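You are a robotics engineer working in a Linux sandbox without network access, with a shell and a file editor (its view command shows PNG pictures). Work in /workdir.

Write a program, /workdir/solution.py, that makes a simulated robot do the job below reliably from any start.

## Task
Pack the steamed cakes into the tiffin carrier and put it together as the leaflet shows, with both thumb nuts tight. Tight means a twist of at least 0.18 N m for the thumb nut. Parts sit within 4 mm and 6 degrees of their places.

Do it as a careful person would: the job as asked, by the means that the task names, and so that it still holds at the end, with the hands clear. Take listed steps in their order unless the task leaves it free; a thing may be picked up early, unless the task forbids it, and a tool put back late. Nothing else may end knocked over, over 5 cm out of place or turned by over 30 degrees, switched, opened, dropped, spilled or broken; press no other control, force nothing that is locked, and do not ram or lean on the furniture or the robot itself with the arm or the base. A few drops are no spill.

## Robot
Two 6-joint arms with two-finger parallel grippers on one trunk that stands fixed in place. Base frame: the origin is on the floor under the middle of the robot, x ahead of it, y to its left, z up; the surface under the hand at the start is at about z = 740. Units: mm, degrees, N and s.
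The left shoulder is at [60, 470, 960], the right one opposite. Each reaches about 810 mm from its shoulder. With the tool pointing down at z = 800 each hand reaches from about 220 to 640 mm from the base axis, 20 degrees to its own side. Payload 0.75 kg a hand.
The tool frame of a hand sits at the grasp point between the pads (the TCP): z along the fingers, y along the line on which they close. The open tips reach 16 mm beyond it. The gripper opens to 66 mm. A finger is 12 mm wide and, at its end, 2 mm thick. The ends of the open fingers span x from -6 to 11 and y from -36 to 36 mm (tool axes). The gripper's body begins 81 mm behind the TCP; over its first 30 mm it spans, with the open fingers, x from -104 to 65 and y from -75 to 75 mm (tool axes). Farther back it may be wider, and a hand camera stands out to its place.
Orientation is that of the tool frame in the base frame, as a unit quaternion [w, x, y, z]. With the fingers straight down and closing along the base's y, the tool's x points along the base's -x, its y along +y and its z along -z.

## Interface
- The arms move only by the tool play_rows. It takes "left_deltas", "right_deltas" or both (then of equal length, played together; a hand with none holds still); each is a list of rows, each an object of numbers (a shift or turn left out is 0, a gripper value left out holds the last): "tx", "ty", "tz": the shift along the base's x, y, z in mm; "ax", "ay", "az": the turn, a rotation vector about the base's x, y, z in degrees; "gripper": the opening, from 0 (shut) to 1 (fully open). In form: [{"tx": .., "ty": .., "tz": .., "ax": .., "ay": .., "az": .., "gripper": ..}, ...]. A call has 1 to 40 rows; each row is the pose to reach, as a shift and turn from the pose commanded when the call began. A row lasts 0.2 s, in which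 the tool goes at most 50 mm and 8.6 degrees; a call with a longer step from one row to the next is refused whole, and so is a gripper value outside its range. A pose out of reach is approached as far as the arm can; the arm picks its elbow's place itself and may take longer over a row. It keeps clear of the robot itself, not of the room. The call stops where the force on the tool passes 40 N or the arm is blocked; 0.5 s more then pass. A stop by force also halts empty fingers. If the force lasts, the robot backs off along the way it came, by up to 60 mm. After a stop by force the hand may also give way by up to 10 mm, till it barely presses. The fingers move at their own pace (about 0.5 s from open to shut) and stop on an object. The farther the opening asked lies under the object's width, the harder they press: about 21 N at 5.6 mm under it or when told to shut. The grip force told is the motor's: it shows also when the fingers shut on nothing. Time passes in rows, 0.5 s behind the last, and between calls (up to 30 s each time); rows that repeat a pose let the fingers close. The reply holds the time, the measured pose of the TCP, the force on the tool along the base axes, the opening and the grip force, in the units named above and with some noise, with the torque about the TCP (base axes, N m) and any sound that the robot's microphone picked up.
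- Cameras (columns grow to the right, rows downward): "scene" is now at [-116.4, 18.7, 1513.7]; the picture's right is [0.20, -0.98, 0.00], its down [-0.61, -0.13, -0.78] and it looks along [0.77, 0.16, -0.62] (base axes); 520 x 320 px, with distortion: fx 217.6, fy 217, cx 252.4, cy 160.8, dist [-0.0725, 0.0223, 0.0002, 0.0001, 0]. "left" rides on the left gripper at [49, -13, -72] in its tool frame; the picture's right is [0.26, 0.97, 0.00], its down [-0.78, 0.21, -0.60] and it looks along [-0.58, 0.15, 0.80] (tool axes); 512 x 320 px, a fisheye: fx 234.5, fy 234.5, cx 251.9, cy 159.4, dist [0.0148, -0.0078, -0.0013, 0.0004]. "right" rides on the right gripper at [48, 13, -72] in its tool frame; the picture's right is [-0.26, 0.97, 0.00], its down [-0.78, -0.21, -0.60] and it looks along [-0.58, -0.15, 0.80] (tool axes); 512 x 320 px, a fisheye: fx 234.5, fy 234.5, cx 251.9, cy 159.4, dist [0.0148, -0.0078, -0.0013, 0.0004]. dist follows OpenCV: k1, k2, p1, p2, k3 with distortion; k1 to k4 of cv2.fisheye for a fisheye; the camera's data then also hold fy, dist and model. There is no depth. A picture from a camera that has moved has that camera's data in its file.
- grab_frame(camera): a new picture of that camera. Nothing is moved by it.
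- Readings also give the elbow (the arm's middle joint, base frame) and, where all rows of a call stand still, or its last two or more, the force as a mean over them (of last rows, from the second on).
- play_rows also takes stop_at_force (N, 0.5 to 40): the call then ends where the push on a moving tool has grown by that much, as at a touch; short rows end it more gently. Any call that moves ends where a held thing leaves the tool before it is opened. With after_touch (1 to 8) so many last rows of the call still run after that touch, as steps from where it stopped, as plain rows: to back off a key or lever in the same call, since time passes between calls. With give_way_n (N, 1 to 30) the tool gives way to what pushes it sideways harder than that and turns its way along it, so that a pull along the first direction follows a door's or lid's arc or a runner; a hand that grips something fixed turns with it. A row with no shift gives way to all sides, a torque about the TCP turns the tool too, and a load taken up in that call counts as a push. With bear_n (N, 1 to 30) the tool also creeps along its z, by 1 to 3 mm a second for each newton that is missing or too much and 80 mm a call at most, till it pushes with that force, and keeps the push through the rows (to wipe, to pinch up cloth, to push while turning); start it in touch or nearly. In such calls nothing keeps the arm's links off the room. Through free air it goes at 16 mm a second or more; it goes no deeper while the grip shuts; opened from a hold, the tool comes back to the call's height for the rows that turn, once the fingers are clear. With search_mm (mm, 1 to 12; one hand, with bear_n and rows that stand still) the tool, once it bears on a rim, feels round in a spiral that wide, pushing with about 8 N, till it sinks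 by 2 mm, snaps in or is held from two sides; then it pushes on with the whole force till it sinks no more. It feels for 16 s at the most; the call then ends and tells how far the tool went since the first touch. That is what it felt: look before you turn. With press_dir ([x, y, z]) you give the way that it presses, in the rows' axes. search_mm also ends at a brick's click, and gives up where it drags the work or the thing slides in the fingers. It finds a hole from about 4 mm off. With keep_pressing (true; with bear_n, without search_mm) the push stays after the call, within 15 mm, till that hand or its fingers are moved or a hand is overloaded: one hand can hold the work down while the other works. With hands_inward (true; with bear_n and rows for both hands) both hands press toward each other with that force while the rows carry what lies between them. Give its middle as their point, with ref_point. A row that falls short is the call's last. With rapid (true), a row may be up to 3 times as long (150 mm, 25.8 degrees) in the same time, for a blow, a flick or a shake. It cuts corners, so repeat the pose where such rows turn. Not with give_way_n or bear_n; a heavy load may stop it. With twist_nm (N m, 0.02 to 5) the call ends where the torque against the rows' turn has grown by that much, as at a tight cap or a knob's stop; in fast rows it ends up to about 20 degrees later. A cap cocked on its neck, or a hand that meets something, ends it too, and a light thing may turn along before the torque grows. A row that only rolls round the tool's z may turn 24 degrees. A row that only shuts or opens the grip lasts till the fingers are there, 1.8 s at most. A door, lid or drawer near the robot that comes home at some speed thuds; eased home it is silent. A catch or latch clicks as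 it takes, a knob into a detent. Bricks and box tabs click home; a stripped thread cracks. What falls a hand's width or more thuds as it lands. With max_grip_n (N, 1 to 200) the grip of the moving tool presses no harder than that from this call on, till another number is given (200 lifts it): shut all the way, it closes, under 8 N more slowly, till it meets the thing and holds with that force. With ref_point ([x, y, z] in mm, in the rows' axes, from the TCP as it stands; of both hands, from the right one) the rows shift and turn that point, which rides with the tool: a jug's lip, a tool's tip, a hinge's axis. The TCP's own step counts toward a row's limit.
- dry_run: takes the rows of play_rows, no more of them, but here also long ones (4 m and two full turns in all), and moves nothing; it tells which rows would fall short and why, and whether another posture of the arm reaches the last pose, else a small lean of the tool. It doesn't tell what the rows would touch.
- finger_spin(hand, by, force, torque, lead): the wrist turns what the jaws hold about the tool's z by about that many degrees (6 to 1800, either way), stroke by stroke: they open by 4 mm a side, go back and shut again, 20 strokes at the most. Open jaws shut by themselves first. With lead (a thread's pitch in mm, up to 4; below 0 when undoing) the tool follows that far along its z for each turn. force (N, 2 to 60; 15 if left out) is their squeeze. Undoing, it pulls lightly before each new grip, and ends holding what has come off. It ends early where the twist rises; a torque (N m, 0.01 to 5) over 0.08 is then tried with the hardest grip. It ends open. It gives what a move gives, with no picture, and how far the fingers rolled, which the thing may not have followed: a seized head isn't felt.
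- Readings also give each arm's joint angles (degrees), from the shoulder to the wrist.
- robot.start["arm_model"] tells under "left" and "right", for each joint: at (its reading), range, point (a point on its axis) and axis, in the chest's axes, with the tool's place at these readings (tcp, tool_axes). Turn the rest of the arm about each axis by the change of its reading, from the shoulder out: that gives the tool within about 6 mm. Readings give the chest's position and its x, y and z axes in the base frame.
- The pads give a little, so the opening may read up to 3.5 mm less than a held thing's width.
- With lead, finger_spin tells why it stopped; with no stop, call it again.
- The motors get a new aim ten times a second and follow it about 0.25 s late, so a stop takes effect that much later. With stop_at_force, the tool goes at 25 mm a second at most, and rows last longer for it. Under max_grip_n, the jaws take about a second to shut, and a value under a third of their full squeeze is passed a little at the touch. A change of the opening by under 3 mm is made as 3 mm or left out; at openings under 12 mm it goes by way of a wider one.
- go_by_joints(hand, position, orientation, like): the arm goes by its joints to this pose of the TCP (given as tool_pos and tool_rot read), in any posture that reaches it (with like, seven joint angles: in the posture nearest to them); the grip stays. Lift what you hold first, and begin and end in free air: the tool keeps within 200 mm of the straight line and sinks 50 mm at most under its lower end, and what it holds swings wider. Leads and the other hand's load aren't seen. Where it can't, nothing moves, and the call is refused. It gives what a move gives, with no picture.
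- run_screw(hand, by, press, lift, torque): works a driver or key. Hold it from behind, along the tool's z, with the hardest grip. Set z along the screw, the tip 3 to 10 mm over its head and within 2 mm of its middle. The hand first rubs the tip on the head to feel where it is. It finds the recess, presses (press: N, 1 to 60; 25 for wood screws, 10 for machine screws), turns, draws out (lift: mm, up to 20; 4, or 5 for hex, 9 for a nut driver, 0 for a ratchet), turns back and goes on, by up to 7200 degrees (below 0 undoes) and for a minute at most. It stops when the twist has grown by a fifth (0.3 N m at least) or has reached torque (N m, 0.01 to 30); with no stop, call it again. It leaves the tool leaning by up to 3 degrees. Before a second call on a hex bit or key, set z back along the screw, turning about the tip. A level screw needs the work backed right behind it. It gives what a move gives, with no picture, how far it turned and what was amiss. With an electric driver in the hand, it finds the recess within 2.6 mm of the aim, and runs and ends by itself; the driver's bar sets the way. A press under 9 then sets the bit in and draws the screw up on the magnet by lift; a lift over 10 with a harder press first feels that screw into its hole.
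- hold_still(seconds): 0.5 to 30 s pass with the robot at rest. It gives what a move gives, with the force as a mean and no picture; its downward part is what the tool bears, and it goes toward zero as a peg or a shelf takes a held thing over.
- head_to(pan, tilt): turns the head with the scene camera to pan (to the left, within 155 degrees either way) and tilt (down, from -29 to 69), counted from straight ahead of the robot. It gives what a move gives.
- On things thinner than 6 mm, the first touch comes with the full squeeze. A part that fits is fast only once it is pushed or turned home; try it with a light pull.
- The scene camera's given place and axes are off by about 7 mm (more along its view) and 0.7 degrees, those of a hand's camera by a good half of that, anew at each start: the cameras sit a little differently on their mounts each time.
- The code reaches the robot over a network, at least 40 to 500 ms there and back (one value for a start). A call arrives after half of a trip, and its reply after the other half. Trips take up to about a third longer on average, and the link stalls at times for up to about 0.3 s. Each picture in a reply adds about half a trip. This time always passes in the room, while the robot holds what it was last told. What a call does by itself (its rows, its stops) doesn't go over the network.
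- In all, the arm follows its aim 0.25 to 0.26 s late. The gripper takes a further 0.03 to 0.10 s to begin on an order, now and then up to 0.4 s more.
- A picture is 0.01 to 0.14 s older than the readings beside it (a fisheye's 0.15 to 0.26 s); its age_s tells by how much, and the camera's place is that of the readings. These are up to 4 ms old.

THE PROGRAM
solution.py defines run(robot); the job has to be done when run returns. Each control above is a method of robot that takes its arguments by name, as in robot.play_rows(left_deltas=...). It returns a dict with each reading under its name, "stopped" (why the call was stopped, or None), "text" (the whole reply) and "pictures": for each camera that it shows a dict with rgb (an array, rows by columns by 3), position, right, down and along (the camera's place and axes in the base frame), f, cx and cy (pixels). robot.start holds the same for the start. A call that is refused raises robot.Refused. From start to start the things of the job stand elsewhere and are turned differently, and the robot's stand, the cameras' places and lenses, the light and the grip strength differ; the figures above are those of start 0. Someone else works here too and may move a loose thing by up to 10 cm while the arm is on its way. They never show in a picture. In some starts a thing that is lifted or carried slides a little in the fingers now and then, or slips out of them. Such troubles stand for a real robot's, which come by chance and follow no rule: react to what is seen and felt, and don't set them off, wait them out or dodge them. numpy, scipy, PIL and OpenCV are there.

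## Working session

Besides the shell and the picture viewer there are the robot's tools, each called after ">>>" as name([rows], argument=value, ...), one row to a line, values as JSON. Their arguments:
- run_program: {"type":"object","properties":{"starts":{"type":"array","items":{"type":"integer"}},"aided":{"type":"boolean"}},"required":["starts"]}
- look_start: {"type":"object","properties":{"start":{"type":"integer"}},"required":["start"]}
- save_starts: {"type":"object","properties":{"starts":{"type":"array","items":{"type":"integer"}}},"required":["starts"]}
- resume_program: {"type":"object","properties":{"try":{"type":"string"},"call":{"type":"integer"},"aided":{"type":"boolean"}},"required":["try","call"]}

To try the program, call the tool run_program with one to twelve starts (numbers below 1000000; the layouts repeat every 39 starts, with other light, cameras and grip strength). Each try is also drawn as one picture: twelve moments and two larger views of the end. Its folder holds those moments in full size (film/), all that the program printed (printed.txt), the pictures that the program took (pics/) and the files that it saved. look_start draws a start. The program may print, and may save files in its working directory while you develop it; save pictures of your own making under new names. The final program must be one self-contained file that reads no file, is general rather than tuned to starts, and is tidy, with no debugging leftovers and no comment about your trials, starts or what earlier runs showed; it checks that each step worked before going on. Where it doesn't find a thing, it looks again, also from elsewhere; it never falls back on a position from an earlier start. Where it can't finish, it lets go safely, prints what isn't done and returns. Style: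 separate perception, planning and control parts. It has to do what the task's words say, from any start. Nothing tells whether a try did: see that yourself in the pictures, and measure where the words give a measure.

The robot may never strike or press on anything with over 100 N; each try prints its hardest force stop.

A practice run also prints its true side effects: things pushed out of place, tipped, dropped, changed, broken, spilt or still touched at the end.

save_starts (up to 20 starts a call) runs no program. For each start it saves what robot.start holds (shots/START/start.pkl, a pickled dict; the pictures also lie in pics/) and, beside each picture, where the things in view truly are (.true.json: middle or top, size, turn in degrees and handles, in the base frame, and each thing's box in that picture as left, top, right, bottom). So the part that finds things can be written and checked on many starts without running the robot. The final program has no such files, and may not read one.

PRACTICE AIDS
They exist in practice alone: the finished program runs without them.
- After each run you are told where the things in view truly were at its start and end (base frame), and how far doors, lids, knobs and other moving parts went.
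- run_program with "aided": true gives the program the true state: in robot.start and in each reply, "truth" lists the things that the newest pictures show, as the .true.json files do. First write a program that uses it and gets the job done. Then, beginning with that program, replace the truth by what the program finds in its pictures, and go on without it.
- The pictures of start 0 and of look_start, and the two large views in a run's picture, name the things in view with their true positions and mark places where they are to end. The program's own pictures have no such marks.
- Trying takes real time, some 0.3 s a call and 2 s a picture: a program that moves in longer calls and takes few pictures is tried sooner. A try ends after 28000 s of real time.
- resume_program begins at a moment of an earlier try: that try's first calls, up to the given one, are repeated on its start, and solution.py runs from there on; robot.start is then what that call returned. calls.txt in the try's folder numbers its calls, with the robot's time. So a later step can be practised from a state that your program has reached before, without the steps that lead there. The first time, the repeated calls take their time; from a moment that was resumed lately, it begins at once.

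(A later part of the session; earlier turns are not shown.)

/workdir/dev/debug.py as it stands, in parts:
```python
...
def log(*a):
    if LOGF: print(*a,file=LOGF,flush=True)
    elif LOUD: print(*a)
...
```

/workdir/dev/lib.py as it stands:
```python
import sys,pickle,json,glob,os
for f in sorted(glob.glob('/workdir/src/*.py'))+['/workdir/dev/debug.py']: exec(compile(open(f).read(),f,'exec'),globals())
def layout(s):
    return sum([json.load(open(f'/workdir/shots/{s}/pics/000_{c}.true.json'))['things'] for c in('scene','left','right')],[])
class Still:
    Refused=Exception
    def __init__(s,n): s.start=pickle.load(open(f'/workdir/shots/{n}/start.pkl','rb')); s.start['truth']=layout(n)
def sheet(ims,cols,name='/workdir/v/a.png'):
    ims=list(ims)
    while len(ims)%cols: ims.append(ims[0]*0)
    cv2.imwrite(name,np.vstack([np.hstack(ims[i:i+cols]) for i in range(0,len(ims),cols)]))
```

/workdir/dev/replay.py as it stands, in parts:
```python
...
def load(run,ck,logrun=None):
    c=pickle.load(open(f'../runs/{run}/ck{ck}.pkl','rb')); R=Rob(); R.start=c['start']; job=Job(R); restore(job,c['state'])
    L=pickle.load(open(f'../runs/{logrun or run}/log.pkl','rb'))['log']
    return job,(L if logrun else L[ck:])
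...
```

```bash
cd /workdir && cat dev/tr.py; python3 - <<'EOF'
import pickle,numpy as np
np.set_printoptions(precision=1,suppress=True,linewidth=200)
d=pickle.load(open('/workdir/runs/018_start21/log.pkl','rb'))
for i,(k,a,r) in enumerate(d['log']):
    n=i+464
    if 504<=n<=530 or 600<=n<=642:
        if k=='grab_frame': print(n,'pic'); continue
        rows=a.get('left_deltas'); last={x:round(v,2) for x,v in rows[-1].items() if abs(v)>.005 or x=='gripper'}
        fr=[(x['centre'][:2],x['yaw']) for x in r.get('truth',[]) if 'frame' in x['name']]
        print(n,len(rows),last,np.array(r['left_tool_pos']),np.delete(r['left_joint angles'],2),r['left_ft_force'],r['left_torque'][2],r['left_finger_gap'],fr,'STOP' if r['stopped'] else '')
EOF
```

```text
from lib import *
np.set_printoptions(precision=2)
# tr.py rundir first last [offset]: call by call
d=pickle.load(open(glob.glob(f'../runs/{sys.argv[1]}')[0]+'/log.pkl','rb')); off=int(sys.argv[4]) if len(sys.argv)>4 else 0
for i,(k,a,r) in enumerate(d['log'],1+off):
    if int(sys.argv[2])<=i<=int(sys.argv[3]) and k!='grab_frame':
        rows=a.get('left_deltas') or [{}]; last=np.array([rows[-1].get(c,0) for c in('tx','ty','tz','ax','ay','az')])
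        print(i,k[:6],len(rows),last.round(1),rows[-1].get('gripper',''),{x:v for x,v in a.items() if 'deltas' not in x} or '','->',np.array(r['left_tool_pos']),np.delete(r['left_joint angles'],2),'F',np.array(r['left_ft_force']),'T',np.array(r['left_torque']),r['left_finger_gap'],(r['stopped'] or '')[27:60])
504 1 {'az': -0.04} [545.3 271.4 947. ] [ 22.   36.3  57.5   0.8  86.3 110.1] [-2.9, 0.9, -0.9] -0.05 40.3 [([546.0, 344.0], -91.0)] 
505 pic
506 3 {'tx': -0.45, 'ty': 0.73, 'tz': -0.79, 'ay': 0.03, 'az': -0.05} [544.9 271.7 943.7] [ 22.   36.   58.6   0.8  85.3 110.1] [5.3, -2.3, 0.0] 0.02 40.3 [([546.0, 344.0], -91.0)] 
507 2 {'gripper': 0.5} [543.5 272.6 943.9] [ 22.   36.   58.6   0.7  85.9 110.1] [-6.5, 2.7, -2.6] -0.04 33.3 [([546.0, 344.0], -91.0)] 
508 2 {'ax': -1.11, 'ay': 1.14, 'az': 44.88} [543.9 270.8 945. ] [ 22.   36.   58.4   1.   85.7 153.6] [-1.0, 1.5, -2.6] -0.25 33.5 [([546.0, 344.0], -91.0)] 
509 2 {'gripper': 0.0} [544.4 269.9 946.3] [ 22.1  36.   58.1   0.9  85.8 154.5] [-1.3, -0.4, -0.7] -0.08 23.6 [([546.0, 344.0], -91.0)] 
510 4 {'ax': 2.22, 'ay': -2.28, 'az': -89.94} [544.7 269.9 946.1] [22.2 36.  58.2  0.7 85.6 65.7] [5.1, -2.7, 3.0] 0.29 23.6 [([546.0, 344.0], -91.0)] 
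511 2 {'gripper': 0.5} [544.4 269.7 946.1] [22.2 36.  58.2  0.7 85.7 65.4] [3.4, -2.3, 0.1] 0.11 32.6 [([546.0, 344.0], -91.0)] 
512 4 {'ax': -2.22, 'ay': 2.28, 'az': 89.98} [544.4 269.5 945.2] [ 22.1  36.   58.4   0.9  85.4 154.2] [7.0, -3.3, 1.3] -0.14 32.6 [([546.0, 344.0], -91.0)] 
513 2 {'gripper': 0.0} [544.2 269.5 945.2] [ 22.2  36.   58.4   0.9  85.5 154.6] [2.5, -1.8, -0.6] -0.14 23.6 [([545.0, 344.0], -91.0)] 
514 4 {'ax': 2.22, 'ay': -2.28, 'az': -89.94} [543.6 269.5 945.2] [22.3 36.  58.3  0.7 85.7 65.9] [-2.1, 0.5, -0.5] 0.22 23.6 [([545.0, 344.0], -91.0)] 
515 2 {'gripper': 0.5} [543.5 269.3 945.2] [22.2 36.  58.3  0.8 85.7 65.5] [1.5, -0.6, 0.6] 0.07 32.6 [([545.0, 344.0], -91.0)] 
516 4 {'ax': -2.22, 'ay': 2.28, 'az': 89.97} [543.9 269.7 945.3] [ 22.2  36.   58.3   0.9  85.6 154.1] [3.0, -2.6, 0.8] -0.09 32.6 [([545.0, 344.0], -91.0)] 
517 2 {'gripper': 0.0} [543.8 269.6 945.8] [ 22.1  36.   58.2   1.   85.8 154.6] [3.8, -3.3, 1.9] -0.06 23.6 [([545.0, 344.0], -91.0)] 
518 4 {'ax': 2.22, 'ay': -2.28, 'az': -89.94} [543.8 269.5 945.6] [22.2 36.  58.2  0.7 85.8 65.9] [-0.9, -1.1, -0.3] 0.26 23.6 [([545.0, 344.0], -91.0)] 
519 2 {'gripper': 0.5} [543.8 269.6 945.7] [22.3 36.  58.2  0.7 85.8 65.4] [1.6, -1.7, 1.4] 0.17 32.6 [([545.0, 344.0], -91.0)] 
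520 4 {'ax': -2.22, 'ay': 2.28, 'az': 89.95} [543.9 269.4 944.8] [ 22.1  36.   58.4   1.   85.5 154.4] [1.0, -1.3, -2.1] -0.14 32.6 [([545.0, 344.0], -91.0)] 
521 2 {'gripper': 0.0} [544.  269.3 945.1] [ 22.1  36.   58.4   1.   85.5 154.5] [-3.3, 0.9, -0.2] -0.03 23.6 [([545.0, 344.0], -91.0)] 
522 4 {'ax': 2.22, 'ay': -2.28, 'az': -89.94} [543.6 269.1 944.9] [22.2 36.  58.4  0.9 85.7 65.8] [-3.5, 0.0, -0.3] 0.27 23.6 [([545.0, 344.0], -91.0)] 
523 2 {'gripper': 0.5} [543.7 269.4 944.9] [22.3 36.  58.4  0.7 85.7 65.6] [1.1, -1.4, -0.7] 0.1 32.6 [([545.0, 344.0], -91.0)] 
524 2 {'ax': -1.11, 'ay': 1.14, 'az': 44.98} [542.7 270.9 945.2] [ 22.2  36.   58.3   0.7  86.1 109.3] [-7.1, 3.1, -2.0] -0.04 32.6 [([545.0, 344.0], -91.0)] 
525 pic
526 6 {'tx': -2.26, 'ty': -1.94, 'tz': 0.82, 'ax': 0.19, 'ay': 0.25, 'az': 2.46} [541.2 270.  945.7] [ 22.3  35.9  58.4   0.7  86.3 112.5] [-4.0, 1.4, -2.0] -0.05 32.6 [([545.0, 344.0], -91.0)] 
527 2 {'gripper': 0.5} [541.2 270.  945.8] [ 22.3  35.9  58.4   0.7  86.3 112.5] [-3.4, 0.9, -1.0] -0.04 32.6 [([545.0, 344.0], -91.0)] 
528 2 {'ax': -0.89, 'ay': 0.93, 'az': 45.04} [543.1 268.7 946. ] [ 22.3  35.9  58.3   0.8  85.8 156.6] [0.2, -0.8, -1.3] -0.29 32.8 [([545.0, 344.0], -91.0)] 
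529 2 {'gripper': 0.0} [543.1 268.9 947.1] [ 22.3  35.9  58.1   0.7  86.  157.3] [-1.0, 0.4, -0.6] -0.2 23.6 [([545.0, 344.0], -92.0)] 
530 4 {'ax': 1.77, 'ay': -1.87, 'az': -89.96} [542.3 268.6 946.9] [22.5 35.9 58.2  0.6 86.2 68.4] [-2.6, 0.7, 0.0] 0.09 23.6 [([545.0, 344.0], -92.0)] 
600 4 {'ax': -2.01, 'ay': 2.47, 'az': 89.73} [536.3 267.2 943.3] [ 22.7  34.6  61.3   1.   84.2 152.6] [2.8, -1.6, 1.5] -0.26 33.0 [([541.0, 342.0], -94.0)] 
601 2 {'gripper': 0.0} [536.8 267.1 943.8] [ 22.7  34.5  61.1   0.9  84.2 153. ] [6.5, -3.8, 1.3] -0.04 24.8 [([541.0, 342.0], -94.0)] 
602 4 {'ax': 2.01, 'ay': -2.48, 'az': -89.94} [535.1 267.  943.9] [22.7 34.6 61.1  1.1 84.6 64.4] [0.0, -0.8, 0.2] 0.34 24.8 [([540.0, 342.0], -94.0)] 
603 2 {'gripper': 0.5} [535.2 266.8 943.9] [22.7 34.5 61.1  1.1 84.6 64. ] [3.4, -3.3, 0.4] 0.16 33.0 [([540.0, 342.0], -94.0)] 
604 2 {'ax': -1.0, 'ay': 1.24, 'az': 44.88} [536.3 267.6 943.8] [ 22.7  34.5  61.2   0.9  84.3 107.7] [7.6, -3.9, 2.6] -0.07 33.0 [([540.0, 342.0], -94.0)] 
605 pic
606 2 {'gripper': 0.5} [536.3 267.7 943.8] [ 22.7  34.5  61.2   0.8  84.3 108.1] [4.2, -1.6, 0.5] -0.11 33.0 [([540.0, 342.0], -94.0)] 
607 3 {'ax': -1.03, 'ay': 1.27, 'az': 46.24} [536.9 267.2 944.5] [ 22.6  34.5  61.1   1.   84.3 153.7] [2.1, -1.1, 0.5] -0.25 33.2 [([540.0, 342.0], -94.0)] 
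608 2 {'gripper': 0.0} [536.5 266.7 944.8] [ 22.7  34.5  61.    0.9  84.3 154.3] [-3.1, 0.9, -0.8] -0.07 24.7 [([540.0, 342.0], -94.0)] 
609 4 {'ax': 2.01, 'ay': -2.48, 'az': -89.94} [531.3 261.2 945. ] [23.4 34.4 61.1  1.3 85.  65.6] [1.0, -2.8, 4.4] 0.23 22.3 [([541.0, 342.0], -94.0)] 
610 2 {'gripper': 0.5} [529.9 261.1 944.9] [23.5 34.4 61.1  1.3 85.3 65.4] [-5.2, 2.0, -0.9] 0.03 33.3 [([540.0, 342.0], -94.0)] 
611 4 {'ax': -1.99, 'ay': 2.46, 'az': 89.16} [535.8 267.4 944.1] [ 22.6  34.4  61.3   1.   84.3 152.5] [1.8, -0.8, -1.6] -0.25 33.7 [([540.0, 342.0], -94.0)] 
612 2 {'gripper': 0.0} [536.4 266.7 944.9] [ 22.8  34.4  61.1   0.9  84.3 153.5] [-2.1, 0.6, -0.1] -0.13 23.6 [([540.0, 342.0], -94.0)] 
613 4 {'ax': 2.01, 'ay': -2.48, 'az': -89.94} [531.  261.3 945.2] [23.4 34.2 61.4  1.3 84.7 64.6] [4.9, -5.8, 6.2] 0.24 22.3 [([541.0, 342.0], -94.0)] 
614 2 {'gripper': 0.5} [529.8 261.1 944.9] [23.5 34.3 61.4  1.3 85.  64.6] [-4.4, 2.4, -0.8] 0.07 33.3 [([541.0, 342.0], -94.0)] 
615 4 {'ax': -2.0, 'ay': 2.46, 'az': 89.47} [536.  267.7 945.3] [ 22.7  34.3  61.4   0.9  84.2 152. ] [1.4, -1.1, -0.4] -0.26 33.7 [([540.0, 342.0], -94.0)] 
616 2 {'gripper': 0.0} [536.  267.3 946.8] [ 22.7  34.3  61.1   1.   84.5 153.1] [1.6, -0.6, -0.2] -0.11 23.6 [([540.0, 342.0], -94.0)] 
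617 4 {'ax': 2.01, 'ay': -2.48, 'az': -89.94} [535.2 263.1 946.8] [ 23.1  34.3  61.1   1.1  84.2 103.7] [1.2, -2.0, -0.5] -0.15 24.5 [([540.0, 342.0], -94.0)] STOP
618 2 {'gripper': 0.5} [535.8 264.2 947. ] [ 23.   34.3  61.1   1.1  84.2 104.2] [1.4, -1.0, 0.7] -0.12 33.2 [([540.0, 342.0], -94.0)] 
619 1 {'ax': -0.14, 'ay': 0.15, 'az': 4.5} [534.6 265.1 946.9] [ 22.9  34.3  61.1   1.1  84.7 108.5] [-2.7, 1.3, 0.0] -0.09 33.2 [([540.0, 342.0], -94.0)] 
620 pic
621 2 {'gripper': 0.5} [535.2 265.6 947. ] [ 22.8  34.3  61.1   1.2  84.4 108.9] [0.7, -0.5, 0.2] -0.09 33.2 [([540.0, 342.0], -94.0)] 
622 2 {'ax': -1.37, 'ay': 1.54, 'az': 45.63} [535.7 264.3 946.9] [ 22.8  34.3  61.1   1.5  84.2 153.5] [1.6, -0.6, 0.0] -0.06 33.2 [([540.0, 342.0], -94.0)] 
623 2 {'gripper': 0.0} [536.8 266.3 946.9] [ 22.5  34.3  61.1   1.6  84.2 154.4] [0.2, 0.2, 1.0] -0.03 24.1 [([540.0, 342.0], -94.0)] 
624 4 {'ax': 2.7, 'ay': -3.03, 'az': -89.91} [527.9 254.4 947.5] [24.2 34.2 61.   1.4 85.3 65.3] [-4.8, 2.9, -3.2] -0.01 8.8 [([542.0, 339.0], -93.0)] STOP
625 2 {'gripper': 0.5} [527.7 254.7 947.5] [24.2 34.2 61.   1.3 85.4 65.4] [-5.4, 2.5, -1.3] 0.01 32.6 [([542.0, 339.0], -93.0)] 
626 4 {'ax': -1.13, 'ay': 2.87, 'az': 88.19} [524.9 240.3 947.7] [ 25.5  34.2  61.    2.2  84.3 152.5] [-2.5, -3.5, -3.3] -0.24 32.5 [([536.0, 338.0], -96.0)] 
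627 2 {'gripper': 0.0} [530.  249.  948.3] [ 24.5  34.2  60.9   1.8  84.1 153.2] [5.5, -4.0, 0.4] -0.06 0.0 [([533.0, 338.0], -98.0)] 
628 2 {'gripper': 0.5} [529.9 249.  948.4] [ 24.5  34.2  60.9   1.7  84.2 153.2] [-2.1, 0.7, -1.6] -0.03 33.0 [([533.0, 338.0], -98.0)] 
629 2 {'ax': 0.58, 'ay': -1.47, 'az': -45.1} [528.9 253.2 948.5] [ 24.2  34.2  60.9   1.7  85.  109. ] [2.0, -2.8, 1.4] 0.1 33.2 [([533.0, 338.0], -98.0)] 
630 7 {'tx': -0.04, 'ty': -0.68, 'tz': 46.12, 'ax': -0.37, 'ay': -0.3, 'az': 0.5} [529.4 254.8 992.9] [ 24.1  34.2  52.3   1.5  93.7 108.9] [-7.7, 3.0, -3.1] -0.11 33.0 [([533.0, 338.0], -98.0)] 
631 3 {'tx': 7.04, 'ty': 14.33, 'tz': -14.48, 'ax': 0.74, 'ay': -0.06, 'az': 0.9, 'gripper': 0.61} [537.3 270.7 978.9] [ 22.3  34.2  55.1   0.9  90.9 108.5] [-1.2, 0.4, -2.1] 0.01 40.0 [([533.0, 338.0], -98.0)] 
632 pic
633 7 {'tx': -14.13, 'ty': -5.53, 'tz': -35.57, 'ax': 0.18, 'ay': -0.05, 'az': -4.39} [522.4 264.2 943.4] [ 23.7  32.   65.6   0.8  82.6 105.4] [4.4, -2.7, 0.7] 0.11 40.0 [([533.0, 338.0], -98.0)] 
634 1 {'az': -0.1} [522.3 264.2 943.4] [ 23.7  32.   65.6   0.8  82.6 105.4] [5.1, -2.2, 0.6] 0.1 40.0 [([533.0, 338.0], -98.0)] 
635 pic
636 2 {'gripper': 0.5} [522.5 263.9 943.3] [ 23.7  32.   65.7   0.9  82.4 105.2] [6.5, -2.8, 1.1] 0.11 33.0 [([533.0, 338.0], -98.0)] 
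637 2 {'ax': -0.91, 'ay': 1.08, 'az': 44.91} [523.2 263.5 943.1] [ 23.7  32.   65.7   0.9  82.2 148.8] [7.3, -2.9, 0.7] -0.23 33.3 [([533.0, 338.0], -98.0)] 
638 2 {'gripper': 0.0} [522.9 263.  943.3] [ 23.8  32.   65.7   0.8  82.1 149.6] [2.8, -1.9, 0.1] -0.15 23.6 [([533.0, 338.0], -98.0)] 
639 4 {'ax': 1.82, 'ay': -2.16, 'az': -89.96} [520.5 256.6 943.4] [ 24.4  32.   65.7   1.1  82.1 120.4] [0.5, -2.7, 0.0] -0.23 23.1 [([531.0, 337.0], -99.0)] STOP
640 2 {'gripper': 0.5} [520.5 256.9 943.5] [ 24.4  32.   65.7   1.   82.2 121.1] [-4.3, 1.6, -1.1] 0.09 32.6 [([531.0, 337.0], -99.0)] 
641 1 {'ax': 0.39, 'ay': -0.5, 'az': -15.3} [521.7 261.  943.3] [ 24.1  32.   65.7   0.7  82.2 107.2] [5.4, -2.8, 1.2] 0.11 32.6 [([531.0, 337.0], -99.0)] 
642 pic
```

```bash
cd /workdir && python3 - <<'EOF'
import pickle,numpy as np
np.set_printoptions(precision=1,suppress=True,linewidth=200)
d=pickle.load(open('/workdir/runs/018_start21/log.pkl','rb'))
last=None
for i,(k,a,r) in enumerate(d['log']):
    n=i+464
    T=r.get('truth',[])
    fr=[x['yaw'] for x in T if 'frame' in x['name']]
    nuts=sorted([(x['centre'][1],x['centre'][2],x['yaw']) for x in T if 'nut' in x['name'] and x['centre'][2]>900],reverse=True)
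    oth=[(x['name'][:6],x['foot_top_z'],x['tilt']) for x in T if any(w in x['name'] for w in('pan','cover','handle'))]
    if fr and nuts:
        key=([(y>340,z,(yaw-fr[0])%360) for y,z,yaw in nuts])
        if (last is None or key[0]!=last[0] or n>596 and key!=last) and n<680: print(n,r.get('time_s'),k[:4],key,fr,r.get('left_torque',[0]*3)[2],r.get('left_finger_gap'),oth[2:] if n in(464,481,600,650) else '')
        last=key
EOF
```

```text
464 818.2 play [(True, 930.0, 280.0)] [-91.0] -0.09 33.2 [('pink t', [865.0, 915.0], 0), ('tiffin', [915.0, 937.0], 0), ('carryi', [919.0, 977.0], 0)]
466 824.1 play [(True, 930.0, 259.0)] [-91.0] -0.14 23.8 
470 828.5 play [(True, 930.0, 260.0)] [-91.0] -0.11 24.0 
471 835.3 play [(True, 930.0, 232.0)] [-91.0] 0.41 23.1 
476 845.0 play [(True, 930.0, 209.0)] [-91.0] -0.11 23.8 
481 852.4 play [(True, 930.0, 208.0)] [-91.0] -0.12 23.1 [('pink t', [864.0, 918.0], 1), ('tiffin', [914.0, 940.0], 1), ('carryi', [918.0, 980.0], 1)]
492 874.4 play [(False, 965.0, 14.0)] [-91.0] -0.07 24.1 
493 None grab [(True, 930.0, 208.0), (False, 965.0, 14.0)] [-91.0] 0 None 
509 895.7 play [(True, 930.0, 209.0), (False, 936.0, 19.0)] [-91.0] -0.08 23.6 
521 915.3 play [(True, 930.0, 210.0), (False, 936.0, 115.0)] [-91.0] -0.03 23.6 
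529 926.1 play [(True, 930.0, 211.0), (False, 935.0, 26.0)] [-92.0] -0.2 23.6 
538 942.3 play [(True, 930.0, 212.0), (False, 935.0, 118.0)] [-92.0] 0.1 23.8 
542 949.2 play [(True, 930.0, 211.0), (False, 934.0, 28.0)] [-92.0] 0.15 23.8 
549 957.8 play [(True, 930.0, 212.0), (False, 934.0, 28.0)] [-92.0] -0.15 23.6 
550 960.0 play [(True, 930.0, 213.0), (False, 934.0, 299.0)] [-92.0] 0.1 23.6 
558 972.4 play [(True, 930.0, 214.0), (False, 934.0, 120.0)] [-92.0] 0.17 24.0 
562 979.6 play [(True, 930.0, 215.0), (False, 933.0, 31.0)] [-93.0] 0.18 24.0 
568 986.0 play [(True, 931.0, 215.0), (False, 934.0, 31.0)] [-93.0] -0.27 33.3 
569 987.8 play [(True, 930.0, 215.0), (False, 934.0, 31.0)] [-93.0] -0.17 24.1 
574 996.4 play [(True, 930.0, 216.0), (False, 933.0, 213.0)] [-93.0] 0.2 24.1 
577 1000.8 play [(True, 930.0, 217.0), (False, 933.0, 212.0)] [-93.0] -0.12 24.5 
581 1007.5 play [(True, 930.0, 218.0), (False, 933.0, 123.0)] [-93.0] -0.12 24.7 
582 1009.3 play [(True, 930.0, 219.0), (False, 932.0, 35.0)] [-93.0] 0.16 24.5 
590 1019.2 play [(True, 930.0, 220.0), (False, 932.0, 305.0)] [-93.0] 0.13 24.5 
597 1031.1 play [(True, 930.0, 221.0), (False, 932.0, 215.0)] [-93.0] -0.13 24.8 
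598 1033.3 play [(True, 930.0, 222.0), (False, 932.0, 127.0)] [-94.0] 0.29 24.8 
599 1034.9 play [(True, 930.0, 222.0), (False, 932.0, 126.0)] [-94.0] 0.02 32.8 
601 1038.0 play [(True, 930.0, 223.0), (False, 932.0, 126.0)] [-94.0] -0.04 24.8 
602 1040.2 play [(True, 930.0, 223.0), (False, 931.0, 38.0)] [-94.0] 0.34 24.8 
603 1041.4 play [(True, 930.0, 223.0), (False, 931.0, 37.0)] [-94.0] 0.16 33.0 
608 1047.1 play [(True, 930.0, 224.0), (False, 931.0, 37.0)] [-94.0] -0.07 24.7 
609 1049.3 play [(True, 931.0, 225.0), (False, 932.0, 341.0)] [-94.0] 0.23 22.3 
610 1050.9 play [(True, 930.0, 225.0), (False, 931.0, 341.0)] [-94.0] 0.03 33.3 
611 1052.3 play [(True, 930.0, 225.0), (False, 932.0, 341.0)] [-94.0] -0.25 33.7 
612 1054.5 play [(True, 930.0, 226.0), (False, 931.0, 342.0)] [-94.0] -0.13 23.6 
613 1057.2 play [(True, 930.0, 226.0), (False, 932.0, 295.0)] [-94.0] 0.24 22.3 
614 1058.9 play [(True, 930.0, 226.0), (False, 931.0, 295.0)] [-94.0] 0.07 33.3 
616 1062.1 play [(True, 930.0, 228.0), (False, 931.0, 296.0)] [-94.0] -0.11 23.6 
617 1063.6 play [(True, 930.0, 228.0), (False, 931.0, 257.0)] [-94.0] -0.15 24.5 
623 1070.0 play [(True, 930.0, 229.0), (False, 931.0, 257.0)] [-94.0] -0.03 24.1 
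624 1072.6 play [(True, 930.0, 229.0), (False, 931.0, 250.0)] [-93.0] -0.01 8.8 
628 1080.3 play [(True, 930.0, 229.0), (False, 931.0, 251.0)] [-98.0] -0.03 33.0 
638 1093.3 play [(True, 930.0, 230.0), (False, 931.0, 251.0)] [-98.0] -0.15 23.6 
639 1094.5 play [(True, 930.0, 230.0), (False, 931.0, 230.0)] [-99.0] -0.23 23.1 
645 1102.6 play [(True, 930.0, 230.0), (False, 931.0, 221.0)] [-99.0] -0.12 23.6 
652 None grab [(False, 931.0, 221.0)] [-99.0] 0 None 
655 None grab [(True, 930.0, 230.0), (False, 931.0, 221.0)] [-99.0] 0 None 
665 1131.6 play [(True, 930.0, 229.0), (False, 931.0, 221.0)] [-99.0] 0.56 24.1 
668 1134.6 play [(True, 930.0, 228.0), (False, 931.0, 221.0)] [-99.0] 0.33 24.5 
670 1136.6 play [(True, 930.0, 228.0), (False, 931.0, 220.0)] [-98.0] 0.27 23.1 
676 1142.8 play [(True, 930.0, 227.0), (False, 931.0, 220.0)] [-98.0] -0.01 23.5 
678 1144.9 play [(True, 930.0, 227.0), (False, 931.0, 221.0)] [-99.0] 0.49 24.1 
```

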